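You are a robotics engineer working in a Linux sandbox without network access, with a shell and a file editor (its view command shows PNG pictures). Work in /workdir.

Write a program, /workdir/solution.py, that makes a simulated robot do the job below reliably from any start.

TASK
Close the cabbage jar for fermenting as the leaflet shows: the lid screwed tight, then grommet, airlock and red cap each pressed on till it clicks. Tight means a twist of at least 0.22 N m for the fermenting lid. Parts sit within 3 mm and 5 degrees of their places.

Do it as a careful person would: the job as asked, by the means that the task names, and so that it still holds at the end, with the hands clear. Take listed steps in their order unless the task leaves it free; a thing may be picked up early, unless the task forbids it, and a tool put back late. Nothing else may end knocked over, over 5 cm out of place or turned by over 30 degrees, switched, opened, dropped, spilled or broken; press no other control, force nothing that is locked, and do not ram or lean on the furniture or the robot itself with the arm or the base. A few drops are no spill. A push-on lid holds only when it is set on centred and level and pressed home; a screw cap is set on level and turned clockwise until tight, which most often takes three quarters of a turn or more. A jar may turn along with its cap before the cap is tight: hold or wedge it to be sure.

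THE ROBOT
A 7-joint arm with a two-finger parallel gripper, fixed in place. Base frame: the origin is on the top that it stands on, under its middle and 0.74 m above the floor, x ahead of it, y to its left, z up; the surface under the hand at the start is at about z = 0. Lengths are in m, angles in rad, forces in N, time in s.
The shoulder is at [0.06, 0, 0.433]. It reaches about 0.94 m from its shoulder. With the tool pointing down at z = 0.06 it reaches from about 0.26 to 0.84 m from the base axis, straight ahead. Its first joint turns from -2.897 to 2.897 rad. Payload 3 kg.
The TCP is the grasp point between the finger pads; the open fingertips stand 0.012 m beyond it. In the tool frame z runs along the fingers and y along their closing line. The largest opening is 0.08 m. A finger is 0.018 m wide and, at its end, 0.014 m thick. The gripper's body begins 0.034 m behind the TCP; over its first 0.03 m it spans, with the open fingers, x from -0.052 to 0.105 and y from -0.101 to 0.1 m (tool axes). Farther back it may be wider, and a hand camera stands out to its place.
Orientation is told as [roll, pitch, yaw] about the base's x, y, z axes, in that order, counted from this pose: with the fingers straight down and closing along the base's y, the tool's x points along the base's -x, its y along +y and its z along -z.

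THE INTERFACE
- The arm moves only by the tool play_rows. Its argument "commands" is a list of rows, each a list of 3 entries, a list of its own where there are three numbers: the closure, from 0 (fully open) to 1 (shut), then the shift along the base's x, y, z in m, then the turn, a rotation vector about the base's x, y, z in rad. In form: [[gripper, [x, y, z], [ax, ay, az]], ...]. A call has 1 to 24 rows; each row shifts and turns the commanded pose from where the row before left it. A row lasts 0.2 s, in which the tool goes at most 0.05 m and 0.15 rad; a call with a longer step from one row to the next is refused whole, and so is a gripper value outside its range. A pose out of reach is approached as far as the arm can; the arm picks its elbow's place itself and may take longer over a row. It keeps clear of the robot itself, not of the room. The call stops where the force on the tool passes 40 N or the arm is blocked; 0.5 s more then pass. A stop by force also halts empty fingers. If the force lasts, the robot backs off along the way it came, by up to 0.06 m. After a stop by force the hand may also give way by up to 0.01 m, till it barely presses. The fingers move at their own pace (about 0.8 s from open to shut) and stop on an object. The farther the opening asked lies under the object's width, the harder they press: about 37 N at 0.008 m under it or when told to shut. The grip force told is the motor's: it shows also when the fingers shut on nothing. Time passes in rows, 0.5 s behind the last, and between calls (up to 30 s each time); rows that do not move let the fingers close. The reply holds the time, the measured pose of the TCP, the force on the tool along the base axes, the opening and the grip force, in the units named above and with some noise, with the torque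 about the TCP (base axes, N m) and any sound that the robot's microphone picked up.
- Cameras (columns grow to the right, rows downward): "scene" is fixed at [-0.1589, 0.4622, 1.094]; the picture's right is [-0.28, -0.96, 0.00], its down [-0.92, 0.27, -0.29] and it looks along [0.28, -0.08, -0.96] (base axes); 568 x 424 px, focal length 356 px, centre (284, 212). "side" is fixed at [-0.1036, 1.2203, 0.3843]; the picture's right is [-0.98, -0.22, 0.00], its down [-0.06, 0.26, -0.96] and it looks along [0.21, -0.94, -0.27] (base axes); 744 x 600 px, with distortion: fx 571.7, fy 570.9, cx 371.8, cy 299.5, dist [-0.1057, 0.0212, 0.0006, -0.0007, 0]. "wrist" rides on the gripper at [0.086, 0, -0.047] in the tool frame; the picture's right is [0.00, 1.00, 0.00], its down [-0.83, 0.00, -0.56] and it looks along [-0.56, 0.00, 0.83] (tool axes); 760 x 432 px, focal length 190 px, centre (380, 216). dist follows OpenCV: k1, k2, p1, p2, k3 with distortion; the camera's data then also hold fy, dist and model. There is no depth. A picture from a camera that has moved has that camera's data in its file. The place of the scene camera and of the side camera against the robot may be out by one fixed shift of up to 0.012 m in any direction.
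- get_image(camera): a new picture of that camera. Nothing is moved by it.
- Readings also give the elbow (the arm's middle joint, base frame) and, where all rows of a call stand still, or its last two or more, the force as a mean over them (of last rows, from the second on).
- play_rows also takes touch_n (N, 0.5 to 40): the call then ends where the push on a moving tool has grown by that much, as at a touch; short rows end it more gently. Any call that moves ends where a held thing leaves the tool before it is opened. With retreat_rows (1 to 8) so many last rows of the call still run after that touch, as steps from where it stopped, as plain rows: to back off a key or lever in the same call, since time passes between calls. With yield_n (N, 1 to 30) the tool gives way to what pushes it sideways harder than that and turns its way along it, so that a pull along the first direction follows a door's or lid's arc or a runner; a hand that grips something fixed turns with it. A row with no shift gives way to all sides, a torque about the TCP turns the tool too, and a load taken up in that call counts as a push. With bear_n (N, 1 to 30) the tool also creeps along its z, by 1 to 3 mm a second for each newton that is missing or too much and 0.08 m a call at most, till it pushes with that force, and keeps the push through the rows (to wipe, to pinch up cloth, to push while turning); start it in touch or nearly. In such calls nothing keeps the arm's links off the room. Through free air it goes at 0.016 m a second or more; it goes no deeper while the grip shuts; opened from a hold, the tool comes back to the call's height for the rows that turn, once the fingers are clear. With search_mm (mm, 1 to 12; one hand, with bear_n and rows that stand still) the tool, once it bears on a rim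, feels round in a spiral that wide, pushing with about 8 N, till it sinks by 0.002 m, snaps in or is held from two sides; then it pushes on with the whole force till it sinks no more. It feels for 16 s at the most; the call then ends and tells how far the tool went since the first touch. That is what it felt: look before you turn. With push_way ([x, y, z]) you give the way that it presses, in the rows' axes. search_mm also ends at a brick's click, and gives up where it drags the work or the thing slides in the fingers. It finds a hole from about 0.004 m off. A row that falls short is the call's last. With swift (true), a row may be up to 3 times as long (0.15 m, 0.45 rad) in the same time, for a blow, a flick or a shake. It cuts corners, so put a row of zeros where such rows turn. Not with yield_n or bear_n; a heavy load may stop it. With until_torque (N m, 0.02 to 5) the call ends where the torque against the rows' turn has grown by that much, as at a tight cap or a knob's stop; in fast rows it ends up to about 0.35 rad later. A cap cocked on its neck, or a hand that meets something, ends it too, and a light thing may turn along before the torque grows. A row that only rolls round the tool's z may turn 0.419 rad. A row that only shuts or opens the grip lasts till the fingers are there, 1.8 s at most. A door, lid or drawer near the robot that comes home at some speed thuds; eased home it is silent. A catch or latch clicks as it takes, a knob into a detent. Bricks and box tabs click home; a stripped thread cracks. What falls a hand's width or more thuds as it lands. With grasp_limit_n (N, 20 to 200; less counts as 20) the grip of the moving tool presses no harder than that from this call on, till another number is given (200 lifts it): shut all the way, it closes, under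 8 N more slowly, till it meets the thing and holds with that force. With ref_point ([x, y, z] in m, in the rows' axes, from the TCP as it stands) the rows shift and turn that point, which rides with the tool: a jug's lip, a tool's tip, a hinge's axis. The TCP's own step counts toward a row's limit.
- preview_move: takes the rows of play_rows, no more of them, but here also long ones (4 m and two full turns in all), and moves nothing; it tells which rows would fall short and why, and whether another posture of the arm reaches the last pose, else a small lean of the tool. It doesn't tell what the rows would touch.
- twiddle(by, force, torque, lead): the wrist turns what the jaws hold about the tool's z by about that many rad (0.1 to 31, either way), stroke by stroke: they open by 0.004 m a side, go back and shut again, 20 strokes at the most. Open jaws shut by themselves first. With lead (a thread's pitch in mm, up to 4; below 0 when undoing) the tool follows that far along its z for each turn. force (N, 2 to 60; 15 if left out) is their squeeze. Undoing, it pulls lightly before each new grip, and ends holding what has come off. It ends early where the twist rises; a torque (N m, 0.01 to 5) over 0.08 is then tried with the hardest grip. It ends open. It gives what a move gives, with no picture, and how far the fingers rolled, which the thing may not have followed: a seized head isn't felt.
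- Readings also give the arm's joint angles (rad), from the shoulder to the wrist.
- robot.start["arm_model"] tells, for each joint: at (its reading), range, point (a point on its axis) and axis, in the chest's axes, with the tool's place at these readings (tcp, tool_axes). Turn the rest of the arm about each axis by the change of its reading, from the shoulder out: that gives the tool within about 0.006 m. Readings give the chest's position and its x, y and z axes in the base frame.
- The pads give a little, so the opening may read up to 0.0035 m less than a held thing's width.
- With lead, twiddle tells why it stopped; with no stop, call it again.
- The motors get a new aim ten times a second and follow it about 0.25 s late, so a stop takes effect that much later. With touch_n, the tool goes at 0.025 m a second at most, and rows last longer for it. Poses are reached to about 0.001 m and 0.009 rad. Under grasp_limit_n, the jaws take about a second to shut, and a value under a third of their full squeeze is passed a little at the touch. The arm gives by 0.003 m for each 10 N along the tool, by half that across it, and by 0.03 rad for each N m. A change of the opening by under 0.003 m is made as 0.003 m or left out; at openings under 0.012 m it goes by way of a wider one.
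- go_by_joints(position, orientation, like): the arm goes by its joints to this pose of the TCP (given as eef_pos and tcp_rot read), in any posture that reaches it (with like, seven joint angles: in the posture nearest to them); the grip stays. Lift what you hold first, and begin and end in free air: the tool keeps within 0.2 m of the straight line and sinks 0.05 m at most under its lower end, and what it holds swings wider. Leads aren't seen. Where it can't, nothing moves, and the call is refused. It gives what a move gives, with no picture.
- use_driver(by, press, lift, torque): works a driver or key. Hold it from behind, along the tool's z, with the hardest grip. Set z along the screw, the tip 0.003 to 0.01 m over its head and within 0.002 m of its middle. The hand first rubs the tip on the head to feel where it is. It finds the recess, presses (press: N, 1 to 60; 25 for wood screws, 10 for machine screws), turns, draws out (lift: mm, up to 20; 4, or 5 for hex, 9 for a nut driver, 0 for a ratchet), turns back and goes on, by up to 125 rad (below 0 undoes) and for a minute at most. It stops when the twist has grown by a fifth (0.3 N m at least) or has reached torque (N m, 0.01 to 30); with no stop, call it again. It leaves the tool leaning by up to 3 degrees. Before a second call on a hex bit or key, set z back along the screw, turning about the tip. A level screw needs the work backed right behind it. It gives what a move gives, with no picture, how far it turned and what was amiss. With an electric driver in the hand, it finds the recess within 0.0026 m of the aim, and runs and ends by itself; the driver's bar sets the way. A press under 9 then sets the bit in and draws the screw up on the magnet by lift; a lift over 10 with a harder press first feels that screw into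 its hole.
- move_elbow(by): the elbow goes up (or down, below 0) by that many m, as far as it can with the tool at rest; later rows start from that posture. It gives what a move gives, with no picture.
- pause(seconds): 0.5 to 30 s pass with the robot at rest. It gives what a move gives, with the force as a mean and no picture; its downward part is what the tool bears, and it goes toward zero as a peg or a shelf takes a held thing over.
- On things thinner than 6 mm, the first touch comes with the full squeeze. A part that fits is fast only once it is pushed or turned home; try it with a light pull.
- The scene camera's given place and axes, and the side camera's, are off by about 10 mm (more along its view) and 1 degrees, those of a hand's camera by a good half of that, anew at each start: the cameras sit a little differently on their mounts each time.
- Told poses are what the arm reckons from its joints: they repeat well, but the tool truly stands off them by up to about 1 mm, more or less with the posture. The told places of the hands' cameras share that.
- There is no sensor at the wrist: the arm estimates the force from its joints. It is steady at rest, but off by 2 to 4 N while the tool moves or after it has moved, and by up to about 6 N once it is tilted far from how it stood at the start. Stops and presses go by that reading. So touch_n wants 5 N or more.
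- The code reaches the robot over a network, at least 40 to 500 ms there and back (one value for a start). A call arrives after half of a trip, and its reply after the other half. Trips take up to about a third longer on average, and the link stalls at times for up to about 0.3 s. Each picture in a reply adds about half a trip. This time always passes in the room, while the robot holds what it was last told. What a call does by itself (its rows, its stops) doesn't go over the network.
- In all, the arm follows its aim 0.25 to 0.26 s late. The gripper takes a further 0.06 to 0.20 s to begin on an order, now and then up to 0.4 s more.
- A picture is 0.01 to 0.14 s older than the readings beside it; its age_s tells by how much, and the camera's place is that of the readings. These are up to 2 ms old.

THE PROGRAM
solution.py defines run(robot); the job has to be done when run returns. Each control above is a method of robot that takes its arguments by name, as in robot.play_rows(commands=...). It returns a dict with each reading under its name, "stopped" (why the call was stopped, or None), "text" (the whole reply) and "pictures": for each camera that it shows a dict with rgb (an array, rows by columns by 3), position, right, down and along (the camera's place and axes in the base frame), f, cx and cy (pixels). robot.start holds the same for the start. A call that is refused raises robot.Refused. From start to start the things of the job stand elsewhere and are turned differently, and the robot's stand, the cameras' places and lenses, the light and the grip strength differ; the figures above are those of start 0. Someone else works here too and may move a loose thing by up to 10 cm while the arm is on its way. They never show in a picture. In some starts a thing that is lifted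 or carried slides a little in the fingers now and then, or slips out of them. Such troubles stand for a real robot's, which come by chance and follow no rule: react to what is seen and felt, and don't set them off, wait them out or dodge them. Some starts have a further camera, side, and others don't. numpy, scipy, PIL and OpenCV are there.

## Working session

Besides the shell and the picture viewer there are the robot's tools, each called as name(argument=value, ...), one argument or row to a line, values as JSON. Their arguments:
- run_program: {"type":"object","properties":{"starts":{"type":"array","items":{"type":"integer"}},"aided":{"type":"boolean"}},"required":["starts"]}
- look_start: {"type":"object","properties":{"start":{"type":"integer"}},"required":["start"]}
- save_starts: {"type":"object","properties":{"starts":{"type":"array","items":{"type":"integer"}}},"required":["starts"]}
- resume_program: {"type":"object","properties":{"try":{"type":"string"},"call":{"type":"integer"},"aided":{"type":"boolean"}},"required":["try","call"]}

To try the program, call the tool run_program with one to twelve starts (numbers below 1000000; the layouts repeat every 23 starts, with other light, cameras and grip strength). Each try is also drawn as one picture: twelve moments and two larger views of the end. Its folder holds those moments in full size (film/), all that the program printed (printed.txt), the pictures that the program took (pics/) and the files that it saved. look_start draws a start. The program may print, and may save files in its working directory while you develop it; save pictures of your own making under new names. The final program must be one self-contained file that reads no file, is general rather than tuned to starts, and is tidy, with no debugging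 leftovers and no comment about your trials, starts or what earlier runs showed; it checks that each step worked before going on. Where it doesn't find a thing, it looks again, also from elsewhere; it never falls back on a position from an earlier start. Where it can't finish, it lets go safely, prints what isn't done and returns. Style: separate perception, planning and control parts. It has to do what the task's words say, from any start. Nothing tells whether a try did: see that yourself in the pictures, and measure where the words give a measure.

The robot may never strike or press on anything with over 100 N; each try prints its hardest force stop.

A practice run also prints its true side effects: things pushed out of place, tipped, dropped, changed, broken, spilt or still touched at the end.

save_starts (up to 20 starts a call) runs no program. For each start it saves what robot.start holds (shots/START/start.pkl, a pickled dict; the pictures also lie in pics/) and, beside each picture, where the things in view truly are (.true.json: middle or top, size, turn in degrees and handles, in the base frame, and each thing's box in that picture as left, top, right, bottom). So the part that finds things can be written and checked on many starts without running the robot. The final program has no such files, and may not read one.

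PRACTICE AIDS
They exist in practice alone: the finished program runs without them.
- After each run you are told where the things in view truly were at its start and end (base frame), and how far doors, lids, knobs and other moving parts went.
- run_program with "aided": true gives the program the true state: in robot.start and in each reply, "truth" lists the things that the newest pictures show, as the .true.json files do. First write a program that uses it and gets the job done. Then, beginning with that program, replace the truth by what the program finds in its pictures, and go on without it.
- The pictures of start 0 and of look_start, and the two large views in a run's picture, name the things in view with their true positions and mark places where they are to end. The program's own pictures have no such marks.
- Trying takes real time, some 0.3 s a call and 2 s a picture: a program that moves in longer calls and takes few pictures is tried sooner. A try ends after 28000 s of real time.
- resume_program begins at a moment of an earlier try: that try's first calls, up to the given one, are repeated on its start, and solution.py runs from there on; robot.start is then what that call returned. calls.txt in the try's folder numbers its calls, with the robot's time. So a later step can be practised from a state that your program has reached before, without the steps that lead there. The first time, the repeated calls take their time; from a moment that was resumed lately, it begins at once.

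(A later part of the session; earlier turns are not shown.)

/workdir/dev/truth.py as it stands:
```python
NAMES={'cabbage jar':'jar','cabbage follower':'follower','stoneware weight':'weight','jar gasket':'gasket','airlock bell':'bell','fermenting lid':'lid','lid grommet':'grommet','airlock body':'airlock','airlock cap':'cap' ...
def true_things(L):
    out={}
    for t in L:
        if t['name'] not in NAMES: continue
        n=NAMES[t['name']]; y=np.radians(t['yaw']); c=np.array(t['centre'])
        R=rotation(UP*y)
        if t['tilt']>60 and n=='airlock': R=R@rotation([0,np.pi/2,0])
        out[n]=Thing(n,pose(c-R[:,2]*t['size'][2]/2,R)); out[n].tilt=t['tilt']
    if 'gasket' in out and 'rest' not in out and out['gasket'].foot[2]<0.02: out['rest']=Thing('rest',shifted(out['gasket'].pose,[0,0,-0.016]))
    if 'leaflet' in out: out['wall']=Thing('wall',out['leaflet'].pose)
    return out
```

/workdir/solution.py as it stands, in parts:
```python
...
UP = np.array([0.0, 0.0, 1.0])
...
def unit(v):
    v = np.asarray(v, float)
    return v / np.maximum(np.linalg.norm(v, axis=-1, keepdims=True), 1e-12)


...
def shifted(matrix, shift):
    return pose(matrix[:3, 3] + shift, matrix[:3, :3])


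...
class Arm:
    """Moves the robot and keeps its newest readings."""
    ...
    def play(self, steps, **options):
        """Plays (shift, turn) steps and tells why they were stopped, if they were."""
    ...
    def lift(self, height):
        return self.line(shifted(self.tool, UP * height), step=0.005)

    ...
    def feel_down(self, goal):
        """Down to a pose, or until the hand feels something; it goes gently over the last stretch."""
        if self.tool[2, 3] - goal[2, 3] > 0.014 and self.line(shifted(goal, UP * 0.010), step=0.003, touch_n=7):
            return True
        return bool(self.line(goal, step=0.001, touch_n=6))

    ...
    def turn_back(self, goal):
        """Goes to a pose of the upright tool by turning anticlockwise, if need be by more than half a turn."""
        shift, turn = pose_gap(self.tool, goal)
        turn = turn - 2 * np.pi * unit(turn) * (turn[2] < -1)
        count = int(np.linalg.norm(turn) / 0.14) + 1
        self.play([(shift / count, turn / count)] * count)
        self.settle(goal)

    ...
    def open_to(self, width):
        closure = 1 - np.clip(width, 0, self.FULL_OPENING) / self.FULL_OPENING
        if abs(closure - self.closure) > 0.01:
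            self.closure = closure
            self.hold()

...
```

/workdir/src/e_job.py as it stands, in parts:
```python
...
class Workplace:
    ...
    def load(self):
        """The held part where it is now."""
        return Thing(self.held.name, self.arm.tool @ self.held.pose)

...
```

```bash
cd /workdir; cat src/b1_view.py src/b2_find.py src/b3_fit.py src/b4_scene.py
```

```text
# =============================================================================
# Perception
# =============================================================================

class Camera:
    """The hand camera: its lens, its told place on the tool and a measured correction of that."""

    def __init__(self, picture, tool):
        focal = picture["f"]
        self.lens = np.array([[focal, 0, picture["cx"] - 0.5], [0, focal, picture["cy"] - 0.5], [0, 0, 1]])
        self.told_mount = inverse(tool) @ self.told_pose(picture)
        self.correction = np.eye(4)

    @staticmethod
    def told_pose(picture):
        axes = np.array([picture["right"], picture["down"], picture["along"]]).T
        return pose(picture["position"], Rotation.from_matrix(axes).as_matrix())

    @property
    def mount(self):
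        return self.told_mount @ self.correction

    def pixels(self, points):
        """Pixels of points that are given in the camera's own axes."""
        return points[..., :2] / np.maximum(points[..., 2:], 0.005) * self.lens[0, 0] + self.lens[:2, 2]


class Grid:
    """Cells on a level plane; columns run along x and rows along y."""

    def __init__(self, middle, half_width, step):
        count = 2 * int(half_width / step) + 1
        self.step, self.size = step, (count, count)
        self.corner = np.asarray(middle, float)[:2] - step * (count // 2)
        self.x, self.y = np.meshgrid(*(self.corner[:, None] + step * np.arange(count)))

    def points(self, height):
        return np.dstack([self.x, self.y, np.full_like(self.x, height)])


class View:
    """One picture of the hand camera."""

    def __init__(self, camera, picture, opening):
        self.camera = camera
        self.opening = opening
        self.tool = camera.told_pose(picture) @ inverse(camera.told_mount)
        self.rgb = cv2.GaussianBlur(picture["rgb"].astype(np.float32), (0, 0), 0.6)
        self.shape = self.rgb.shape[:2]

    @property
    def pose(self):
        return self.tool @ self.camera.mount

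    @property
    def eye(self):
        return self.pose[:3, 3]

    def project(self, points):
        return self.camera.pixels(transform(inverse(self.pose), points))

    def unhidden(self, hulls=(), margin=2):
        """1 where the picture shows neither the gripper nor one of the given convex bodies."""
        boxes = [((-0.02, -0.3, -0.08), (0.023, 0.3, -0.0335))]
        for side in (-1, 1):
            for half, inner, outer, low, high in FINGER_BOXES:
                faces = side * (self.opening / 2 + np.array([inner, outer]))
                boxes.append(((-half, faces[0], low), (half, faces[1], high)))
        mask = np.ones(self.shape, np.uint8)
        for corners in [transform(self.tool, box_corners(box)) for box in boxes] + list(hulls):
            cv2.fillConvexPoly(mask, cv2.convexHull(self._outline(corners)), 0)
        return cv2.erode(mask, np.ones((2 * margin + 1,) * 2), borderValue=0).astype(np.float32)

    def _outline(self, corners):
        """Pixels that span the part of a convex body that lies before the camera."""
        local = transform(inverse(self.pose), corners)
        before, behind = local[local[:, 2] > 0.01], local[local[:, 2] <= 0.01]
        share = (before[:, None, 2:] - 0.01) / (before[:, None, 2:] - behind[:, 2:])
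        cuts = (before[:, None] + share * (behind - before[:, None])).reshape(-1, 3)
        pixels = self.camera.pixels(np.vstack([before, cuts]))
        return pixels.round().astype(np.int32) if len(pixels) else np.full((1, 2), -9, np.int32)

    @cached_property
    def beside_gripper(self):
        return self.unhidden()

    @cached_property
    def tints(self):
        """Brightness, redness and blueness of each pixel, as logarithms against the wood around it."""
        colours = np.log(self.rgb + 12) @ np.array([[1 / 3, 1, 0], [1 / 3, -1, -1], [1 / 3, 0, 1]], np.float32)
        small = colours[::6, ::6]
        wood = self.beside_gripper[::6, ::6] * (small[..., 1] > small[..., 2] + 0.15)
        usual = np.median(small[wood > 0] if wood.any() else small.reshape(-1, 3), axis=0)
        weight = wood * np.exp(-(((small - usual) / (0.45, 0.12, 0.16)) ** 2).sum(-1)).astype(np.float32)
        sums = cv2.GaussianBlur(np.dstack([(small - usual) * weight[..., None], weight]), (0, 0), 7)
        return colours - cv2.resize(usual + sums[..., :3] / (sums[..., 3:] + 0.02), self.shape[::-1])

    def likeness(self, tint):
        """How much of each pixel, from 0 to 1, could be a thing of this tint."""
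        scale = np.array([0.25, 0.07, 0.05], np.float32)
        seen, wanted = self.tints / scale, np.array(tint, np.float32) / scale
        strength = np.linalg.norm(wanted)
        share = np.clip(seen @ wanted / strength ** 2, 0, 1.5)
        astray = np.linalg.norm(seen - share[..., None] * wanted, axis=-1) / (1 + 0.25 * share * strength)
        return (np.minimum(share / 0.8, 1) * np.exp(-astray ** 2 / 2)).astype(np.float32)

    def from_above(self, image, grid, height):
        """The image as it falls on a level plane, sampled on a grid."""
        plane = np.array([[grid.step, 0, grid.corner[0]], [0, grid.step, grid.corner[1]], [0, 0, height], [0, 0, 1]])
        homography = self.camera.lens @ (inverse(self.pose) @ plane)[:3]
        return cv2.warpPerspective(image, homography, grid.size, flags=cv2.INTER_LINEAR | cv2.WARP_INVERSE_MAP)

    def steepness(self, grid, height):
        """A weight for each cell: high right under the camera, zero behind it."""
        rays = grid.points(height) - self.eye
        return (rays @ self.pose[:3, 2] > 0.02) * (rays[..., 2] ** 2 / (rays ** 2).sum(-1)) ** 2


# How a thing looks: its tint against the wood, and the heights of its own at which that shows best.
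LOOKS = {
    "leaflet": ((0.50, -0.18, 0.17), (-0.02, 0.02, 0.09, 0.17, 0.245, 0.285)),
    "jar": ((0.47, -0.21, -0.05), (0.090,)),
    "lid": ((-0.05, -0.56, 0.00), (0.020,)),
    "follower": ((0.63, -0.19, 0.21), (0.004,)),
    "cap": ((-0.12, 0.73, 0.17), (0.010,)),
    "bell": ((0.10, -0.56, 0.46), (0.015, 0.032)),
    "gasket": ((0.02, 0.28, -0.15), (0.003,)),
    "rest": ((0.34, -0.04, -0.04), (0.003, 0.014)),
    "block": ((0.34, -0.03, -0.06), (0.022,)),
    "weight": ((-0.14, 0.03, 0.09), (0.012,)),
    "airlock": ((0.55, -0.23, 0.23), (0.030, 0.060)),
    "grommet": ((-0.90, -0.17, 0.20), (0.015,)),
}


STANDS_ON = {("rest", "gasket"), ("gasket", "rest"), ("airlock", "block")}


def hull_of(thing):
    if thing.name in TUBES:
        points = [circle(outer, z, 16) for _, outer, bottom, top in TUBES[thing.name] for z in (bottom, top)]
    elif thing.name == "leaflet":
        points = [leaflet_face(), box_corners(BOXES["leaflet"][0]) * (1, 1, 0)]
    else:
        points = [box_corners(box) for box in BOXES[thing.name]]
    return transform(thing.pose, np.vstack(points))


def lying(name, direction):
    """The pose of a round part that lies on the table with its middle over the origin."""
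    axes = rotation(UP * direction) @ rotation([0, np.pi / 2, 0])
    return pose(UP * radius_of(name) - axes[:, 2] * length_of(name) / 2, axes)


def evidence(views, name, grid, heights, hulls):
    """For each height, how much the views agree that the thing's tint fills each cell."""
    totals, weights = np.zeros((2, len(heights)) + grid.x.shape, np.float32)
    for view in views:
        unhidden = view.unhidden(hulls)
        image = np.dstack([view.likeness(LOOKS[name][0]) * unhidden, unhidden])
        for total, weight, height in zip(totals, weights, heights):
            seen = view.from_above(image, grid, height) * view.steepness(grid, height)[..., None]
            total += seen[..., 0]
            weight += seen[..., 1]
    return totals / (weights + 0.03)


def top_shown(views, thing):
    """How much the views agree that a thing's tint is where the middle of its top should be."""
    grid = Grid(thing.foot, radius_of(thing.name) / 2, 0.002)
    return float(evidence(views, thing.name, grid, [thing.foot[2] + length_of(thing.name)], []).mean())


def cross_sections(thing, points, step):
    """Which points lie in a thing and which just around it; the leaflet counts as its flat face."""
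    if thing.name == "leaflet":
        local, (foot, _, corner, ridge) = transform(inverse(thing.pose), points), leaflet_face()
        on_plane = np.abs((local - foot) @ unit(np.cross([1, 0, 0], ridge - foot))) < step
        beyond = np.max([np.abs(local[..., 0]) - corner[0], -local[..., 2], local[..., 2] - corner[2]], axis=0)
        return on_plane & (beyond < 0), on_plane & (beyond > 0) & (beyond < 0.04)
    distance = thing_distance(points, thing)
    return distance < step / 4, (distance > 0.004) & (distance < 0.004 + max(0.010, 3 * step))


def locate(views, name, stances, grid, others, count=1):
    """The best places for a thing in one of the given stances, each with a score up to 1.

    A place scores where the thing's tint fills its cross section and ends around it.
    """
    upright = stances[0][2, 2] > 0.5
    heights = stances[0][2, 3] + np.array(LOOKS[name][1] if upright else [0.0])
    hulls = [hull_of(other) for other in others] + [box_corners(box) for box in STAND_BOXES]
    layers = evidence(views, name, grid, heights, hulls)
    extent = max(np.hypot(*hull_of(Thing(name, stance))[:, :2].T).max() for stance in stances)
    window = Grid((0, 0), extent + 0.004 + max(0.010, 4 * grid.step), grid.step)
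    best, best_stance = np.zeros(grid.x.shape), np.zeros(grid.x.shape, int)
    for number, stance in enumerate(stances):
        inside, around = cross_sections(Thing(name, stance), np.array([window.points(h) for h in heights]), grid.step)
        kernels = inside / inside.sum() - around / around.sum()
        scores = sum(cv2.filter2D(layer, -1, kernel) for layer, kernel in zip(layers, kernels))
        if name == "leaflet":
            scores *= grid.points(0) @ stance[:3, 1] > 0.3
        best_stance[scores > best] = number
        best = np.maximum(best, scores)
    best *= (np.hypot(grid.x, grid.y) < FARTHEST) & (stand_distance(grid.points(0.05)) > 0.01)
    places = []
    for _ in range(count):
        cell = np.unravel_index(np.argmax(best), best.shape)
        places.append((Thing(name, shifted(stances[best_stance[cell]], grid.points(0)[cell])), float(best[cell])))
        best *= np.hypot(grid.x - grid.x[cell], grid.y - grid.y[cell]) > extent
    return places
NO_FREEDOM = np.zeros((0, 6))
SLIDING = np.diag([0.01, 0.01, 0, 0, 0, 0])[:2]
SLIDING_AND_TURNING = np.diag([0.01, 0.01, 0, 0, 0, 0.15])[[0, 1, 5]]
LEANING = np.diag([0.01, 0.01, 0.002, 0.08, 0.08, 0])[:5]
MOUNT_FREEDOM = np.diag([0.006] * 3 + [0.012] * 3)


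def sample(image, pixels):
    return cv2.remap(image, pixels.astype(np.float32), None, cv2.INTER_CUBIC if image.ndim == 3 else cv2.INTER_NEAREST)


def edges_of(name, eye, spacing):
    """Points on a thing's edges and outline as seen from an eye, with their directions, in its own axes."""
    points, directions, segments = [], [], []
    for inner, outer, bottom, top in TUBES.get(name, ()):
        for radius in filter(None, (inner, outer)):
            for height in (bottom, top):
                points.append(circle(radius, height, int(np.clip(2 * np.pi * radius / spacing, 10, 60))))
                directions.append(unit(np.cross(UP, points[-1])))
        for side in (-1, 1):
            angle = np.arctan2(eye[1], eye[0]) + side * np.arccos(min(outer / np.hypot(*eye[:2]), 1))
            segments.append([outer * heading(angle) + UP * height for height in (bottom, top)])
    if name == "leaflet":
        segments = list(zip(leaflet_face(), np.roll(leaflet_face(), 1, axis=0)))
    for box in BOXES.get(name, ()) if name != "leaflet" else ():
        corners = box_corners(box)
        segments += [(a, b) for i, a in enumerate(corners) for b in corners[:i] if np.count_nonzero(a - b) == 1]
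    for a, b in segments:
        count = int(min(np.linalg.norm(b - a) / spacing, 16))
        points.append(a + np.outer((np.arange(count) + 0.5) / max(count, 1), b - a))
        directions.append(np.tile(unit(b - a), (count, 1)))
    return np.vstack(points), np.vstack(directions)


def in_sight(points, eye, things):
    """Which points no thing hides from the eye."""
    rays = points[:, None] + unit(eye - points)[:, None] * np.geomspace(0.0015, 0.3, 26)[:, None]
    rays = np.where(np.linalg.norm(rays - points[:, None], axis=-1, keepdims=True)
                    < np.linalg.norm(eye - points, axis=-1)[:, None, None], rays, eye)
    distances = [stand_distance(rays)] + [thing_distance(rays, replace(thing, doubt=0)) for thing in things]
    return np.min(distances, axis=(0, 2)) > -0.0002


@dataclass
class Match:
    """Edge points of a thing, in its own axes, and the lines on which one picture shows them."""
    view: View
    points: np.ndarray
    normals: np.ndarray
    offsets: np.ndarray
    weights: np.ndarray

    def misses(self, thing_pose):
        return (self.view.project(transform(thing_pose, self.points)) * self.normals).sum(1) - self.offsets


def match_edges(view, thing, others, reach):
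    """Looks across each visible edge of a thing for the nearest strong change of colour."""
    pixel_size = np.linalg.norm(view.eye - thing.middle) / view.camera.lens[0, 0]
    points, directions = edges_of(thing.name, transform(inverse(thing.pose), view.eye), 2.5 * pixel_size)
    placed = transform(thing.pose, points)
    pixels = view.project(placed)
    along = unit(view.project(transform(thing.pose, points + 1e-4 * directions)) - pixels)
    keep = (sample(view.beside_gripper, pixels[None])[0] > 0) & ((placed - view.eye) @ view.pose[:3, 2] > 0.02)
    keep[keep] = in_sight(placed[keep], view.eye, [thing, *others])
    if keep.sum() < 8:
        return None
    points, pixels, along = points[keep], pixels[keep], along[keep]
    normals = along[:, ::-1] * (1, -1)
    spread = float(np.clip(reach / pixel_size, 0.9, 9))
    steps = 0.5 * np.arange(-int(5 * spread) - 3, int(5 * spread) + 4)
    line = pixels[:, None] + steps[:, None] * normals[:, None]
    colours = np.mean([sample(view.rgb, line + aside * along[:, None]) for aside in (-1, 0, 1)], axis=0)
    change = np.gradient(colours, axis=1) / (colours.mean((1, 2), keepdims=True) + 30)
    change = np.linalg.norm(change - 0.5 * change.mean(2, keepdims=True), axis=2)
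    before, middle, after = change[:, :-2], change[:, 1:-1], change[:, 2:]
    appeal = (middle >= np.maximum(before, after)) * middle * np.exp(-(steps[1:-1] / spread) ** 2 / 2)
    best = np.arange(len(points)), appeal.argmax(1)
    found = steps[1:-1][best[1]] + 0.25 * (before - after)[best] / np.minimum((before - 2 * middle + after)[best], -1e-6)
    weights = (appeal[best] > 0) * middle[best] ** 2 / (middle[best] ** 2 + 0.03 ** 2)
    return Match(view, points, normals, (pixels * normals).sum(1) + np.where(weights > 0, found, 0), weights)


def nudged(thing, nudge):
    """A thing shifted and turned about its middle; a nudge is a shift and a rotation vector."""
    motion = pose(thing.middle + nudge[:3], rotation(nudge[3:])) @ pose(-thing.middle)
    return replace(thing, pose=motion @ thing.pose)


def fit(views, things, freedom, others=(), reach=0.005, jointly=False, camera_freedom=NO_FREEDOM):
    """Moves things, and the camera on its mount, until their edges lie on those in the pictures.

    A freedom has one row for each way of moving: a nudge of the size that may be expected.
    Returns the things and, for each, the share of its edges that the pictures confirm (NaN if it is hidden).
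    """
    camera, first_correction = views[0].camera, views[0].camera.correction
    split = len(freedom) * (1 if jointly else len(things))

    def apply(amounts):
        nudge = amounts[split:] @ camera_freedom
        camera.correction = first_correction @ pose(nudge[:3], rotation(nudge[3:]))
        rows = np.resize(amounts[:split], (len(things), len(freedom)))
        return [nudged(thing, row @ freedom) for thing, row in zip(things, rows)]

    def misses(amounts):
        return np.concatenate([match.misses(moved[i].pose) for moved in [apply(amounts)] for i, match in matches])

    amounts = np.zeros(split + len(camera_freedom))
    for spread in np.geomspace(reach, 0.0004, 7):
        moved = apply(amounts)
        matches = [(i, match_edges(view, thing, [*others, *moved[:i], *moved[i + 1:]], spread))
                   for i, thing in enumerate(moved) for view in views]
        matches = [(i, match) for i, match in matches if match]
        if not matches:
            return list(things), np.full(len(things), np.nan)
        trust = np.concatenate([match.weights * min(1, 25 / len(match.weights)) for _, match in matches])
        slopes = np.array([misses(amounts + step) for step in 0.01 * np.eye(len(amounts))])
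        miss = misses(amounts)
        slopes, step = (slopes - miss) / 0.01, 0 * amounts
        for _ in range(6):
            left = miss + step @ slopes
            scale = max(0.4, np.median(np.abs(left)))
            weighted = slopes * trust / (scale ** 2 + left ** 2 / 2) / (1 + (left / scale / 3) ** 2)
            step = -np.linalg.solve(weighted @ slopes.T + np.eye(len(amounts)), weighted @ miss + amounts)
        amounts = amounts + step
    moved = apply(amounts)
    confirmed, counts = np.zeros((2, len(things)))
    for i, match in matches:
        confirmed[i] += match.weights @ (np.abs(match.misses(moved[i].pose)) < 1)
        counts[i] += len(match.weights)
    return moved, confirmed / np.where(counts > 0, counts + 1, np.nan)


WHOLE_TABLE = Grid((0.4, 0), 0.95, 0.004)


def stances_of(name):
    """The ways in which a thing may rest on the table: lists of poses, each with its freedom."""
    if name in BOXES:
        angles = np.radians(np.arange(0, 360 if name == "leaflet" else 180, 5))
        return [([pose(axes=rotation(UP * angle)) for angle in angles], SLIDING_AND_TURNING)]
    on_side = [lying(name, angle) for angle in np.radians(np.arange(0, 360, 10))], SLIDING_AND_TURNING
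    standing = [pose()], SLIDING
    return {"airlock": [on_side, ([pose(UP * BLOCK_HOLE_FLOOR)], LEANING)],
            "gasket": [([pose(UP * REST_HEIGHT)], SLIDING), standing],
            "bell": [standing, on_side]}.get(name, [standing])


def freedom_at_rest(thing):
    return SLIDING if tilt_of(thing.pose) < 0.01 else LEANING / 2 if stands_upright(thing) else SLIDING_AND_TURNING


def freedom_in_hand(tool, load):
    """A held part may sink between the pads and swing about their closing line."""
    across, closing, along = tool[:3, :3].T
    swing = 0.06 * closing
    shifts = [0.001 * across, 0.0006 * closing, 0.002 * along, 0.004 * UP, np.cross(swing, load.middle - tool[:3, 3])]
    return np.c_[shifts, np.outer([0, 0, 0, 0, 1], swing)]


def rivals_of(thing):
    """Starting poses for a fit: the given one, and those that are easily taken for it."""
    if thing.name == "jar":
        return [thing] + [replace(thing, pose=shifted(thing.pose, step)) for step in circle(0.01, 0, 6)]
    if thing.name == "airlock" and tilt_of(thing.pose) > 1:
        _, _, bottom, top = TUBES["airlock"][1]
        return [thing, replace(thing, pose=thing.pose @ pose(UP * (bottom + top), rotation([0, np.pi, 0])))]
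    return [thing]


def best_fit(views, starts, freedom, others, reach):
    """The best confirmed of several fits, and how well it is confirmed."""
    fits = [fit(views, [start], freedom, others, reach) for start in starts]
    return max(((thing, np.nan_to_num(confirmed)) for (thing,), (confirmed,) in fits), key=lambda result: result[1])


def find(views, name, grid, others, stances=None, least=0.35):
    """The likeliest pose of a thing within a grid, or None if nothing there looks like it."""
    others = [other for other in others if other.name != "wall"]
    covers = [other for other in others if (name, other.name) not in STANDS_ON]
    found = []
    for poses, freedom in stances or stances_of(name):
        places = locate(views, name, poses, grid, covers, count=3)
        for thing, score in places:
            if score > max(0.15, 0.6 * places[0][1]):
                thing, confirmed = best_fit(views, rivals_of(thing), freedom, others, max(0.006, 3 * grid.step - 0.004))
                found += [(score + confirmed, thing)] * bool(confirmed > least)
    return max(found, key=lambda entry: entry[0])[1] if found else None


def find_near(views, expected, others):
    """A part that is on the jar about where it is expected, perhaps askew or too high, or None."""
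    if expected.name == "bell":
        return expected if top_shown(views, expected) > 0.3 else None
    others = [other for other in others if other.name != "wall"]
    thing, confirmed = best_fit(views, [expected], LEANING / 2, others, 0.005)
    if confirmed < 0.45:
        starts = [replace(expected, pose=shifted(expected.pose, UP * higher)) for higher in (0, 0.008, 0.016)]
        thing, confirmed = best_fit(views, starts, LEANING * 1.5, others, 0.010)
    return thing if confirmed > 0.35 else None


def calibrate(views):
    """Corrects the camera's mount so that all views agree on the plainest parts; tells if they do."""
    (jar, _), = locate(views, "jar", [pose()], WHOLE_TABLE, [])
    located = [locate(views, name, [pose()], WHOLE_TABLE, [jar])[0] for name in ("lid", "follower", "cap", "bell")]
    marks = [thing for thing, score in located if score > 0.3]
    for reach in (0.012, 0.003) if marks else ():
        marks, confirmed = fit(views, marks, SLIDING, [jar], reach, camera_freedom=MOUNT_FREEDOM)
    return bool(marks) and (confirmed > 0.45).sum() >= 2


def sketch_table(views):
    """Rough places of the plainest things, enough to know where to look and what to keep clear of."""
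    things = {}
    for name in ("leaflet", "jar", "lid", "follower", "cap", "gasket"):
        (thing, score), = locate(views, name, stances_of(name)[0][0], Grid((0.4, 0), 0.95, 0.008), [])
        if score > 0.25:
            things[name] = replace(thing, doubt=0.02)
    if "leaflet" in things:
        things["wall"] = Thing("wall", things["leaflet"].pose)
    return things


def read_table(views):
    """Everything that the views show of the job, by name."""
    things = {}
    for name in LOOKS:
        if name == "leaflet":
            grid = Grid((0.4, 0), 0.95, 0.01)
        elif name == "rest" and "gasket" in things:
            grid = Grid(things["gasket"].foot, 0.11, 0.004)
        else:
            grid = WHOLE_TABLE
        thing = find(views, name, grid, things.values())
        if thing:
            things[name] = thing
    if "leaflet" in things:
        things["wall"] = Thing("wall", things["leaflet"].pose)
    return things
```

```bash
cd /workdir; cat dev/log.py; grep -n "lid" runs/029_start8/printed.txt | head -20; sed -n 236,275p runs/029_start8/calls.txt | cut -c1-260
```

```text
# ---- development logging ----
import time as _time
_T={}; _n=[0,0]
def _log(*a): print(*a,flush=True)
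_gp=Arm.picture
def _pic(self):
    self.hold(2); o=self.robot.get_image(camera='wrist'); _n[0]+=1; _T.clear()
    for t in o.get('truth',[]): _T[NAMES.get(t['name'])]=t
    if o.get('heard'): _log('   HEARD in picture',o['heard'])
    return o['pictures']['wrist']
Arm.picture=_pic
_no=Arm._note
def _note(self,r):
    if r.get('heard'): _log('   HEARD',r['heard'],'t',r['clock'])
    if r['stopped']: _log('   stop t',r['clock'],r['eef_pos'],r['contact_force'],r['stopped'][:70])
    return _no(self,r)
Arm._note=_note
_sw=Arm.swing
def _swing(self,j,t):
    ok=_sw(self,j,t)
    if not ok: _log('   REFUSED',np.round(self.joints,2),np.round(j,2))
    elif np.abs(self.joints-j).max()>0.6: _log('   posture off',np.round(self.joints-j,2))
    return ok
Arm.swing=_swing
def _err(t):
    u=_T.get(t.name)
    return '' if not u else 'err %s tilt %.0f/%d'%(np.round((t.middle-u['centre'])*1000,1),np.degrees(tilt_of(t.pose)),u['tilt'])
_me=Workplace.measure
def _measure(self,views,things,freedom,reach=0.005):
    f,c=_me(self,views,things,freedom,reach)
    _log('  pic',_n[0],'fit','+'.join(t.name for t in things),'HELD' if self.held and self.held.name==things[0].name else '','conf %.2f'%c,'moved',np.round((f[0].middle-things[0].middle)*1000,1),_err(f[0]),'w %.4f ff %.1f'%(self.arm.opening,self.arm.reply['finger_force']))
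    return f,c
Workplace.measure=_measure
def _trace(cls,name):
    g=getattr(cls,name)
    def w(self,*a):
        _log(name,*[x for x in a if isinstance(x,str)],'t',self.arm.reply['clock'],np.round(self.arm.tool[:3,3],4))
        return g(self,*a)
    setattr(cls,name,w)
for _k in ('take','set_down','let_go','set_on_jar','inspect','screw_lid','press_home','find_again','withdraw'): _trace(Job,_k)
_su=Workplace.survey
def _survey(self):
    _su(self); _log('survey',_n[0],'pics',np.round(self.camera.correction[:3,3]*1000,1),np.round(np.degrees(rotation_vector(self.camera.correction[:3,:3])),2))
    import pickle; pickle.dump((self.camera.correction,{k:t.pose for k,t in self.things.items()}),open('state.pkl','wb'))
Workplace.survey=_survey
_fi=find
def find(views,name,*a,**k):
    t=_fi(views,name,*a,**k)
    if _n[0]>11 or t is None: _log('  find',name,t and (np.round(t.middle,3),_err(t)))
    return t
_ts=top_shown
def top_shown(v,t):
    c=_ts(v,t); _log('  pic',_n[0],'top_shown %.2f'%c); return c
_ho=Arm.hold
def _hold(self,rows=1,**o):
    r=_ho(self,rows,**o)
    if o: _log('   bear',o,self.reply['eef_pos'],self.reply['contact_force'])
    return r
Arm.hold=_hold
_lo=Workplace.look
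def _look(self):
    v=_lo(self); v.n=_n[0]; return v
Workplace.look=_look
_rec=[]; _fit=fit
def fit(views,things,freedom,others=(),reach=0.005,jointly=False,camera_freedom=NO_FREEDOM):
    out=_fit(views,things,freedom,others,reach,jointly,camera_freedom)
    if _n[0]>11 and len(views)<=3:
        import pickle
        c=views[0].camera
        _rec.append(dict(views=[(v.n,v.opening) for v in views],things=[(t.name,t.pose) for t in things],others=[(t.name,t.pose) for t in others],freedom=freedom,reach=reach,jointly=jointly,truth=dict(_T),out=[t.pose for t in out[0]],conf=out[1]))
        pickle.dump((c.lens,c.told_mount,c.correction,_rec),open('fits.pkl','wb'))
    return out
_fn=find_near
def find_near(v,e,o):
    t=_fn(v,e,o); _log('  pic',_n[0],'find_near',e.name,'conf',_rec[-1]['conf'].round(2),t and (np.round((t.foot-e.foot)*1000,1),_err(t))); return t
for _k in ('recover','find_jar_again'): _trace(Job,_k)
_run=run
def run(robot):
    try: _run(robot)
    finally: print(' '*1900+'.')
51:take lid t 279.4 [0.3139 0.2101 0.2099]
52:  pic 36 fit lid  conf 0.46 moved [ 0.9 -0.5  0. ] err [ 0.7 -0.3 -0.4] tilt 0/0 w 0.0580 ff 0.1
53:  pic 37 fit lid  conf 0.62 moved [-1.7  0.6  0. ] err [-1.   0.3 -0.4] tilt 0/0 w 0.0580 ff 0.2
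54:  pic 38 fit lid HELD conf 0.50 moved [-0.1 -0.6  0. ] err [-1.2 -0.2 -0.4] tilt 0/0 w 0.0384 ff 33.9
56:lid: it has slipped out of the fingers; looking again
57:recover lid t 300.6 [0.3768 0.0345 0.0592]
58:find_again lid t 304.5 [0.3768 0.0347 0.1089]
59:  find lid (array([0.377, 0.034, 0.019]), 'err [ 0.5 -0.6 -0.4] tilt 0/0')
60:take lid t 317.7 [0.422  0.0388 0.2204]
61:  pic 42 fit lid  conf 0.49 moved [ 0.6 -0.2  0. ] err [ 1.  -0.8 -0.4] tilt 0/0 w 0.0580 ff 0.0
62:  pic 43 fit lid  conf 0.60 moved [-1.7  0.3  0. ] err [-0.7 -0.5 -0.4] tilt 0/0 w 0.0580 ff 0.1
63:  pic 44 fit lid HELD conf 0.65 moved [-0.3 -0.6  0. ] err [-1.1 -0.1 -0.4] tilt 0/0 w 0.0384 ff 33.3
64:set_on_jar lid t 341.9 [0.377  0.0337 0.1086]
65:  pic 45 fit lid HELD conf 0.60 moved [-0.4  0.4  0.7] err [-0.4 -0.7  0.2] tilt 0/0 w 0.0384 ff 33.9
67:  pic 46 fit lid HELD conf 0.59 moved [ 0.1  0.3 -0.3] err [-0.4 -0.3  0.8] tilt 0/0 w 0.0384 ff 34.0
71:inspect lid t 363.6 [0.3137 0.2091 0.2102]
73:  pic 48 find_near lid conf [0.56] (array([-0.3,  0.6, -0.1]), 'err [-0.4 -0.4 -0.5] tilt 1/0')
74:screw_lid t 373.7 [0.3136 0.2085 0.2371]
107:lid: it does not get tight; looking again
108:recover lid t 510.0 [0.3134 0.2097 0.1788]
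236 376.1 s play_rows
237 377.2 s go_by_joints
238 379.5 s go_by_joints
239 381.8 s go_by_joints
240 383.1 s go_by_joints
241 385.9 s play_rows
242 387.2 s play_rows
243 388.6 s play_rows
244 390.0 s play_rows
245 395.6 s play_rows
246 399.2 s play_rows
247 401.2 s play_rows
248 402.6 s play_rows
249 408.2 s play_rows
250 409.2 s play_rows
251 410.1 s play_rows
252 411.1 s play_rows
253 412.1 s play_rows
254 413.5 s play_rows
255 415.1 s play_rows
256 416.2 s play_rows
257 417.6 s play_rows
258 419.0 s play_rows
259 422.2 s play_rows
260 423.4 s play_rows
261 424.8 s play_rows
262 426.9 s play_rows
263 427.9 s play_rows
264 428.9 s play_rows
265 429.9 s play_rows
266 430.8 s play_rows
267 432.3 s play_rows
268 433.7 s play_rows
269 435.4 s play_rows
270 436.7 s play_rows
271 437.9 s play_rows
272 439.9 s play_rows
273 443.1 s play_rows
274 444.5 s play_rows
275 445.6 s play_rows
```

```bash
cd /workdir; sed -n 74,125p runs/029_start8/printed.txt | cut -c1-200; python3 -c "
import pickle
s=pickle.load(open('shots/0/start.pkl','rb')); print(s['arm_model']['range'])"; for s in 2 5 10 21 7; do echo == $s; awk '/^screw_lid/{f=1} /^take grommet/{f=0} f' runs/029_start$s/printed.txt | grep -v "bear\|pic" | head -14 | cut -c1-170; done
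```

```text
screw_lid t 373.7 [0.3136 0.2085 0.2371]
   stop t 385.9 [0.3139, 0.21, 0.1744] [-0.3, -0.2, 0.0] stopped in row 8: the force on the tool changed by as much as was aske
   bear {'bear_n': 12.0} [0.314, 0.21, 0.1743] [-3.3, -3.1, 12.3]
   bear {'bear_n': 19.200000000000003} [0.314, 0.21, 0.1743] [-5.6, -4.4, 20.9]
   stop t 399.2 [0.3139, 0.2095, 0.1722] [2.3, 2.3, -0.7] stopped in row 14: the force on the tool passed its limit at 40 N (the
   stop t 415.1 [0.3131, 0.2099, 0.1722] [1.3, 0.9, 0.2] stopped in row 4: the force on the tool changed by as much as was aske
   bear {'bear_n': 12.0} [0.3131, 0.2095, 0.1721] [-2.0, -0.6, 12.2]
   bear {'bear_n': 19.200000000000003} [0.3131, 0.2096, 0.1721] [-4.1, -1.8, 17.8]
   stop t 422.2 [0.3133, 0.2094, 0.1716] [-4.7, -6.3, 21.7] stopped in row 13: the force on the tool passed its limit at 40 N (the
   stop t 433.7 [0.3138, 0.2091, 0.1716] [0.4, 0.9, -0.6] stopped in row 3: the force on the tool changed by as much as was aske
   stop t 436.7 [0.3141, 0.2089, 0.1716] [1.5, 1.8, -1.4] stopped in row 3: the force on the tool passed its limit at 40 N (the 
   bear {'bear_n': 12.0} [0.3141, 0.2089, 0.1716] [1.5, 1.8, -1.4]
   stop t 437.9 [0.3127, 0.2083, 0.1717] [0.6, 4.8, -13.4] stopped in row 2: the force on the tool passed its limit at 43 N (the 
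   bear {'bear_n': 19.200000000000003} [0.3127, 0.2083, 0.1717] [0.6, 4.8, -13.4]
   stop t 439.9 [0.3094, 0.207, 0.1717] [-0.6, 4.3, -14.2] stopped in row 2: the force on the tool passed its limit at 40 N (the 
   stop t 443.1 [0.3074, 0.2051, 0.1715] [0.2, -0.3, -1.1] stopped in row 1: the force on the tool passed its limit at 40 N (the 
   stop t 449.2 [0.3137, 0.2096, 0.1715] [-0.8, 0.1, 2.0] stopped in row 3: the force on the tool changed by as much as was aske
   bear {'bear_n': 12.0} [0.3144, 0.2067, 0.1716] [2.1, -10.4, 10.6]
   bear {'bear_n': 19.200000000000003} [0.3145, 0.2063, 0.1714] [2.8, -13.1, 16.8]
   stop t 456.3 [0.3109, 0.2029, 0.1719] [-0.6, -3.2, -0.2] stopped in row 11: the force on the tool passed its limit at 44 N (the
   stop t 467.6 [0.3139, 0.2096, 0.1715] [0.2, 0.1, -1.0] stopped in row 3: the force on the tool changed by as much as was aske
   bear {'bear_n': 12.0} [0.3146, 0.2082, 0.171] [0.7, -8.2, 13.7]
   bear {'bear_n': 19.200000000000003} [0.3147, 0.2082, 0.1709] [0.9, -6.2, 12.9]
   stop t 473.4 [0.315, 0.2054, 0.1709] [1.6, -2.7, -1.4] stopped in row 3: the force on the tool passed its limit at 43 N (the 
   stop t 483.8 [0.3138, 0.2092, 0.1708] [-0.6, -1.2, 4.3] stopped in row 3: the force on the tool changed by as much as was aske
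   bear {'bear_n': 12.0} [0.3145, 0.2084, 0.1709] [-0.8, -3.9, 2.8]
   stop t 488.4 [0.3142, 0.2079, 0.1711] [0.9, 0.4, -0.2] stopped in row 3: the force on the tool passed its limit at 40 N (the 
   bear {'bear_n': 19.200000000000003} [0.3142, 0.2079, 0.1711] [0.9, 0.4, -0.2]
   stop t 489.6 [0.3139, 0.2073, 0.1708] [2.0, 2.5, -8.9] stopped in row 2: the force on the tool passed its limit at 40 N (the 
   stop t 499.5 [0.3139, 0.2101, 0.1708] [-0.3, 1.8, 0.6] stopped in row 3: the force on the tool changed by as much as was aske
   bear {'bear_n': 12.0} [0.3143, 0.2074, 0.1713] [2.7, -8.1, 6.2]
   bear {'bear_n': 19.200000000000003} [0.3143, 0.2076, 0.1712] [0.0, -9.5, 10.0]
   stop t 505.3 [0.3167, 0.206, 0.1717] [9.1, -1.4, 0.9] stopped in row 3: the force on the tool passed its limit at 40 N (the 
lid: it does not get tight; looking again
recover lid t 510.0 [0.3134 0.2097 0.1788]
find_jar_again lid t 514.3 [0.3133 0.2096 0.2281]
  pic 50 fit jar  conf 0.03 moved [-0.9  0.1  0. ] err [13.   0.9  0. ] tilt 0/0 w 0.0796 ff 0.1
  find gasket None
  pic 50 find_near lid conf [0.14] (array([-14.1,  -1.1,  -3.3]), 'err [-0.1 -0.2 -0.7] tilt 1/0')
take lid t 530.6 [0.3134 0.2087 0.2368]
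  pic 51 fit lid  conf 0.56 moved [-0.3 -0.2  0.3] err [-0.3 -0.4 -0.4] tilt 1/0 w 0.0575 ff 0.1
  pic 52 fit lid  conf 0.56 moved [-0.  -0.1  0. ] err [-0.4 -0.4 -0.4] tilt 1/0 w 0.0575 ff 0.0
  pic 53 fit lid HELD conf 0.54 moved [-0.1 -0.2  0. ] err [-0.5 -0.6 -0.4] tilt 1/0 w 0.0384 ff 34.2
set_on_jar lid t 555.6 [0.3004 0.2079 0.2467]
  pic 54 fit lid HELD conf 0.55 moved [-0.3  0.3 -2.7] err [-0.2  0.3  0. ] tilt 0/0 w 0.0382 ff 33.3
  pic 54 fit jar  conf nan moved [0. 0. 0.] err [ -0.1  -0.1 -32. ] tilt 0/0 w 0.0382 ff 33.3
  pic 55 fit lid HELD conf 0.54 moved [ 0.3 -0.2 -0.1] err [-0.8 -0.  -0.5] tilt 0/0 w 0.0382 ff 34.1
  pic 55 fit jar  conf nan moved [0. 0. 0.] err [ -1.1   0.9 -21. ] tilt 0/0 w 0.0382 ff 34.1
   stop t 570.6 [0.3157, 0.2094, 0.1803] [1.0, 1.5, -20.5] stopped in row 11: the force on the tool changed by as much as was ask
let_go t 570.6 [0.3157 0.2094 0.1803]
inspect lid t 573.9 [0.3153 0.2094 0.2122]
  pic 57 fit jar  conf 0.57 moved [-0.1 -0.3  0. ] err [-1.2 -0.4  0. ] tilt 0/0 w 0.0800 ff 0.0
[[-2.86234, 2.86234], [-1.72788, 1.72788], [-2.86234, 2.86234], [0.10472, 3.03687], [-2.86234, 2.86234], [-0.57596, 3.12414], [-3.64774, 2.07694]]
== 2
screw_lid t 394.0 [ 0.4166 -0.0886  0.2372]
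   stop t 404.5 [0.4164, -0.0895, 0.1741] [-0.5, 0.0, 1.1] stopped in row 9: the force on the tool changed by as much as was aske
   stop t 430.8 [0.4161, -0.0898, 0.1717] [0.2, 1.0, 1.3] stopped in row 5: the force on the tool changed by as much as was aske
   stop t 458.8 [0.4167, -0.0897, 0.1697] [0.0, -0.1, 1.8] stopped in row 5: the force on the tool changed by as much as was aske
   stop t 469.5 [0.4193, -0.0893, 0.1683] [-0.9, 1.2, 0.5] stopped in row 3: the torque grew by the amount asked; the commanded p
   stop t 481.5 [0.4163, -0.0892, 0.1681] [-0.1, 0.3, 0.6] stopped in row 4: the force on the tool changed by as much as was aske
   stop t 486.5 [0.4187, -0.0881, 0.1682] [0.8, 0.4, 1.2] stopped in row 3: the force on the tool passed its limit at 40 N (the 
   stop t 495.1 [0.4173, -0.0897, 0.1683] [-1.2, 1.0, 2.2] stopped in row 3: the force on the tool changed by as much as was aske
   stop t 500.1 [0.4193, -0.0886, 0.1682] [-1.8, 0.6, 2.8] stopped in row 3: the force on the tool passed its limit at 40 N (the 
   stop t 508.7 [0.4168, -0.0885, 0.1685] [-0.2, 0.0, 1.3] stopped in row 3: the force on the tool changed by as much as was aske
   stop t 514.0 [0.4191, -0.0885, 0.1682] [0.6, -1.5, 0.8] stopped in row 3: the force on the tool passed its limit at 40 N (the 
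   stop t 522.8 [0.4163, -0.0892, 0.1681] [-0.2, 1.0, 1.7] stopped in row 3: the force on the tool changed by as much as was aske
   stop t 527.9 [0.4181, -0.088, 0.1682] [1.0, 1.6, 0.9] stopped in row 3: the force on the tool passed its limit at 40 N (the 
lid: it does not get tight; looking again
== 5
screw_lid t 311.8 [0.6206 0.1701 0.2369]
   stop t 324.2 [0.6187, 0.1699, 0.1739] [-0.1, 0.6, 2.5] stopped in row 4: the force on the tool changed by as much as was aske
   stop t 353.3 [0.6197, 0.1694, 0.1718] [-0.7, 0.5, 3.0] stopped in row 6: the force on the tool changed by as much as was aske
   stop t 381.6 [0.6199, 0.1693, 0.1694] [0.3, -0.4, 0.6] stopped in row 7: the force on the tool changed by as much as was aske
   stop t 393.6 [0.6206, 0.1704, 0.1679] [0.3, 2.1, 0.2] stopped in row 3: the torque grew by the amount asked; the commanded p
   stop t 404.1 [0.6195, 0.1699, 0.168] [0.9, -0.7, 2.0] stopped in row 5: the force on the tool changed by as much as was aske
   stop t 409.8 [0.6204, 0.1705, 0.168] [0.3, 2.7, 0.2] stopped in row 3: the force on the tool passed its limit at 40 N (the 
   stop t 419.8 [0.6192, 0.1696, 0.1681] [-0.6, -0.6, 2.4] stopped in row 4: the force on the tool changed by as much as was aske
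   stop t 425.2 [0.6192, 0.1706, 0.1681] [-0.7, 1.1, 2.0] stopped in row 2: the torque grew by the amount asked; the commanded p
   stop t 435.1 [0.6191, 0.1697, 0.1681] [-0.5, 0.3, 2.0] stopped in row 3: the force on the tool changed by as much as was aske
   stop t 440.7 [0.6209, 0.1705, 0.1679] [2.1, 0.6, 1.7] stopped in row 3: the force on the tool passed its limit at 40 N (the 
   stop t 450.9 [0.6192, 0.1696, 0.168] [0.1, 0.7, 2.3] stopped in row 4: the force on the tool changed by as much as was aske
   stop t 456.2 [0.6204, 0.1711, 0.168] [-1.2, 1.5, 1.1] stopped in row 3: the torque grew by the amount asked; the commanded p
lid: it does not get tight; looking again
== 10
screw_lid t 531.5 [ 0.4027 -0.1384  0.2369]
   stop t 543.9 [0.4032, -0.138, 0.1739] [0.0, -0.9, 0.5] stopped in row 4: the force on the tool changed by as much as was aske
   stop t 574.6 [0.4027, -0.1377, 0.1717] [0.5, -0.5, 1.0] stopped in row 4: the force on the tool changed by as much as was aske
   stop t 605.6 [0.4029, -0.1375, 0.1695] [-0.3, -1.1, 0.1] stopped in row 4: the force on the tool changed by as much as was aske
   stop t 617.1 [0.4034, -0.1375, 0.1684] [-1.5, 0.5, 0.3] stopped in row 3: the torque grew by the amount asked; the commanded p
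   stop t 630.3 [0.4038, -0.1373, 0.1681] [-0.8, -1.4, -0.8] stopped in row 3: the force on the tool changed by as much as was aske
   stop t 636.0 [0.4036, -0.1382, 0.168] [-0.2, 0.5, -0.7] stopped in row 3: the force on the tool passed its limit at 40 N (the 
   stop t 645.6 [0.4027, -0.1377, 0.1681] [-0.8, -1.1, -0.6] stopped in row 2: the force on the tool changed by as much as was aske
   stop t 651.1 [0.4039, -0.1387, 0.168] [-0.3, 0.0, -1.2] stopped in row 3: the force on the tool passed its limit at 40 N (the 
   stop t 660.7 [0.4035, -0.1382, 0.1679] [-1.3, -0.7, -0.1] stopped in row 3: the force on the tool changed by as much as was aske
   stop t 666.2 [0.4039, -0.1386, 0.1681] [-1.9, 0.8, 1.1] stopped in row 3: the torque grew by the amount asked; the commanded p
   stop t 672.1 [0.4037, -0.1383, 0.1679] [0.1, -1.9, -0.6] stopped in row 3: the force on the tool changed by as much as was aske
   stop t 677.6 [0.4042, -0.1387, 0.1679] [0.9, -0.9, -0.8] stopped in row 2: the torque grew by the amount asked; the commanded p
== 21
screw_lid t 279.0 [0.1188 0.4243 0.2369]
   stop t 291.0 [0.1188, 0.4229, 0.1743] [-0.4, -0.5, 2.3] stopped in row 9: the force on the tool changed by as much as was aske
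   stop t 319.5 [0.119, 0.4235, 0.1717] [-2.1, 0.1, 0.8] stopped in row 5: the force on the tool changed by as much as was aske
   stop t 346.2 [0.1198, 0.424, 0.1695] [0.6, -0.1, -0.6] stopped in row 6: the force on the tool changed by as much as was aske
   stop t 357.4 [0.1192, 0.425, 0.168] [-0.6, 0.0, -0.4] stopped in row 3: the torque grew by the amount asked; the commanded p
   stop t 369.5 [0.119, 0.4235, 0.1683] [-0.1, -1.0, 0.4] stopped in row 5: the force on the tool changed by as much as was aske
   stop t 374.6 [0.1189, 0.4244, 0.168] [-0.9, -0.8, 0.4] stopped in row 3: the torque grew by the amount asked; the commanded p
== 7
screw_lid t 393.9 [0.4241 0.1499 0.2369]
   stop t 405.8 [0.4242, 0.1501, 0.1741] [0.2, 0.3, 0.8] stopped in row 9: the force on the tool changed by as much as was aske
   stop t 437.5 [0.424, 0.1498, 0.1717] [0.8, 1.3, 0.1] stopped in row 5: the force on the tool changed by as much as was aske
   stop t 469.2 [0.4247, 0.1499, 0.1695] [0.2, 1.3, 0.6] stopped in row 5: the force on the tool changed by as much as was aske
   stop t 479.6 [0.4247, 0.1495, 0.1683] [-1.5, 0.7, 1.8] stopped in row 24: the torque grew by the amount asked; the commanded 
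   stop t 492.8 [0.4239, 0.15, 0.1682] [1.6, 0.3, -0.2] stopped in row 4: the force on the tool changed by as much as was aske
   stop t 498.5 [0.4236, 0.1495, 0.1678] [-4.0, 1.0, 1.2] stopped in row 2: the torque grew by the amount asked; the commanded p
```

```bash
cd /workdir; cat > dev/probe_screw.py <<'EOF'
def run(robot):
    arm=Arm(robot); Z=np.zeros(3)
    def T():
        o=robot.get_image(camera='wrist'); t={NAMES.get(t['name']):t for t in o['truth']}
        return [(k,t[k]['centre'],t[k]['yaw']) for k in ('jar','lid') if k in t]
    def rep(tag): r=arm.reply; print(tag,r['eef_pos'],r['tcp_rot'][2],r['contact_force'],r['wrist_torque'],(r['stopped'] or '')[:50],r.get('heard') or '',np.round(arm.joints,2))
    start=arm.tool; print(arm.joints,T())
    way=unit(-UP-0.28*unit(start[:3,3]*(1,1,0)))
    for stroke in range(5):
        arm.open_to(0); rep('shut')
        arm.play([(way*0.002,Z)]*2); rep('bear')
        for k in range(3):
            s=arm.play([(-UP*0.09*0.0042/2/np.pi,-UP*0.09)]*12,until_torque=0.45); rep('turn')
            if s: break
        print(T())
        if s: break
        arm.play([(-way*0.002,Z)]*2); rep('unload')
        arm.open_to(0.05); arm.lift(0.014); arm.turn_back(shifted(start,UP*0.006)); arm.feel_down(shifted(start,-UP*0.012)); rep('down')
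    for push in (0.004,0.0):
        arm.play([(way*push/2,Z)]*2); rep('bear')
        for k in range(5):
            arm.play([(Z,-UP*0.01)]*3); rep('push %.3f'%push)
        print(T())
        arm.play([(-way*push/2,Z)]*2); rep('unload')
EOF
cat src/*.py dev/truth.py dev/probe_screw.py > solution.py
```

```text
(no output)
```

resume_program(
  try="runs/029_start8",
  call=241,
  aided=true,
)

```text
start 8: the program ran to its end; ended at 463 s after 36 calls; force stops 11, the hardest at 63 N; side effects: kraut lid is still touched; picture: runs/038_start8/film.png
truly, at the start (base frame, m): cabbage jar middle [0.312, 0.211, 0.075], turned -96.0 degrees; cabbage follower middle [0.111, 0.304, 0.023], turned -75.0 degrees; stoneware weight middle [0.267, 0.59, 0.014], turned -105.0 degrees; jar gasket middle [0.424, 0.463, 0.018], turned -84.0 degrees; airlock bell middle [0.281, -0.156, 0.018], turned 53.0 degrees; fermenting lid middle [0.377, 0.035, 0.019], turned -95.0 degrees; lid grommet middle [0.22, -0.211, 0.009], turned -138.0 degrees; airlock body middle [0.452, 0.205, 0.018], turned -119.0 degrees; airlock cap middle [0.434, -0.127, 0.006], turned -17.0 degrees; gasket rest middle [0.424, 0.463, 0.008], turned -84.0 degrees
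truly, at the end (base frame, m): cabbage jar middle [0.321, 0.151, 0.075], turned -161.0 degrees; cabbage follower middle [0.323, 0.15, 0.115], turned -176.0 degrees; stoneware weight middle [0.323, 0.148, 0.111], turned 162.0 degrees; jar gasket middle [0.32, 0.151, 0.132], turned -63.0 degrees; airlock bell middle [0.281, -0.156, 0.018], turned 53.0 degrees; fermenting lid middle [0.321, 0.151, 0.156], turned -53.0 degrees; lid grommet middle [0.22, -0.211, 0.009], turned -138.0 degrees; airlock body middle [0.452, 0.205, 0.018], turned -119.0 degrees; airlock cap middle [0.434, -0.127, 0.006], turned -17.0 degrees; airlock block middle [0.26, -0.01, 0.012], turned -90.0 degrees; gasket rest middle [0.423, 0.463, 0.008], turned -84.0 degrees; sauerkraut leaflet middle [0.65, -0.129, 0.133], turned -96.0 degrees
 0.08 -0.67  2.92  0.27  0.17 -0.02]
[('jar', [0.311, 0.203, 0.075], -107.0), ('lid', [0.311, 0.203, 0.155], -45.0)]
bear [0.3128, 0.1931, 0.1708] 0.48 [0.3, 7.3, -13.9] [-0.12, -0.18, 0.15] stopped in row 1: the force on the tool passed its  [ 1.39  0.05 -0.68  2.96  0.17  0.15  0.06]
push 0.004 [0.318, 0.183, 0.1707] 0.457 [-0.5, 3.2, -14.8] [0.36, 0.14, 0.12] stopped in row 1: the force on the tool passed its  [ 1.35  0.04 -0.68  2.97  0.17  0.14  0.04]
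push 0.004 [0.3224, 0.174, 0.1709] 0.438 [0.5, 5.2, -10.8] [0.09, -0.11, 0.05] stopped in row 1: the force on the tool passed its  [ 1.31  0.04 -0.67  2.97  0.15  0.13  0.04]
push 0.004 [0.3252, 0.166, 0.1709] 0.43 [1.2, 4.2, -14.9] [0.07, 0.13, 0.18] stopped in row 1: the force on the tool passed its  [ 1.27  0.03 -0.67  2.98  0.14  0.13  0.04]
push 0.004 [0.3254, 0.163, 0.171] 0.44 [0.9, 5.4, -13.8] [0.06, -0.1, 0.21] stopped in row 1: the force on the tool passed its  [ 1.25  0.03 -0.66  2.99  0.12  0.13  0.03]
push 0.004 [0.3258, 0.1605, 0.171] 0.445 [1.1, 5.2, -14.1] [0.09, -0.02, 0.19] stopped in row 1: the force on the tool passed its  [ 1.24  0.03 -0.66  2.99  0.11  0.12  0.02]
[('jar', [0.321, 0.155, 0.075], -154.0), ('lid', [0.321, 0.155, 0.156], -48.0)]
unload [0.328, 0.1557, 0.1712] 0.459 [3.4, 0.2, -4.3] [-0.39, 0.11, 0.07] stopped in row 1: the force on the tool passed its  [ 1.2   0.03 -0.63  3.    0.14  0.09 -0.03]
bear [0.3281, 0.1554, 0.1713] 0.468 [3.3, -2.0, -3.2] [0.1, 0.11, 0.11] stopped in row 1: the force on the tool passed its  [ 1.2   0.03 -0.62  3.01  0.16  0.08 -0.04]
push 0.000 [0.3281, 0.1557, 0.1714] 0.44 [3.8, -1.5, -3.7] [0.03, 0.06, 0.12]   [ 1.21  0.03 -0.65  3.01  0.1   0.08  0.02]
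push 0.000 [0.3287, 0.1557, 0.1713] 0.414 [2.6, -3.2, 0.1] [-0.04, -0.01, 0.15] stopped in row 3: the force on the tool passed its  [ 1.21  0.03 -0.64  3.    0.12  0.08  0.03]
push 0.000 [0.3284, 0.1547, 0.1715] 0.417 [2.9, -0.8, -5.2] [-0.02, 0.03, 0.15] stopped in row 1: the force on the tool passed its  [ 1.2   0.03 -0.63  3.01  0.15  0.07  0.01]
push 0.000 [0.3282, 0.1544, 0.1714] 0.384 [1.4, -3.3, -3.9] [0.04, 0.11, 0.12]   [ 1.22  0.03 -0.65  3.01  0.12  0.06  0.06]
push 0.000 [0.3283, 0.1544, 0.1714] 0.36 [0.5, -4.0, -0.9] [0.08, -0.14, 0.07]   [ 1.22  0.03 -0.66  3.01  0.09  0.07  0.1 ]
[('jar', [0.321, 0.151, 0.075], -160.0), ('lid', [0.321, 0.151, 0.156], -53.0)]
unload [0.3282, 0.1543, 0.1714] 0.358 [1.7, -5.8, 1.4] [0.03, 0.13, 0.08]   [ 1.22  0.03 -0.66  3.01  0.1   0.07  0.1 ]
```

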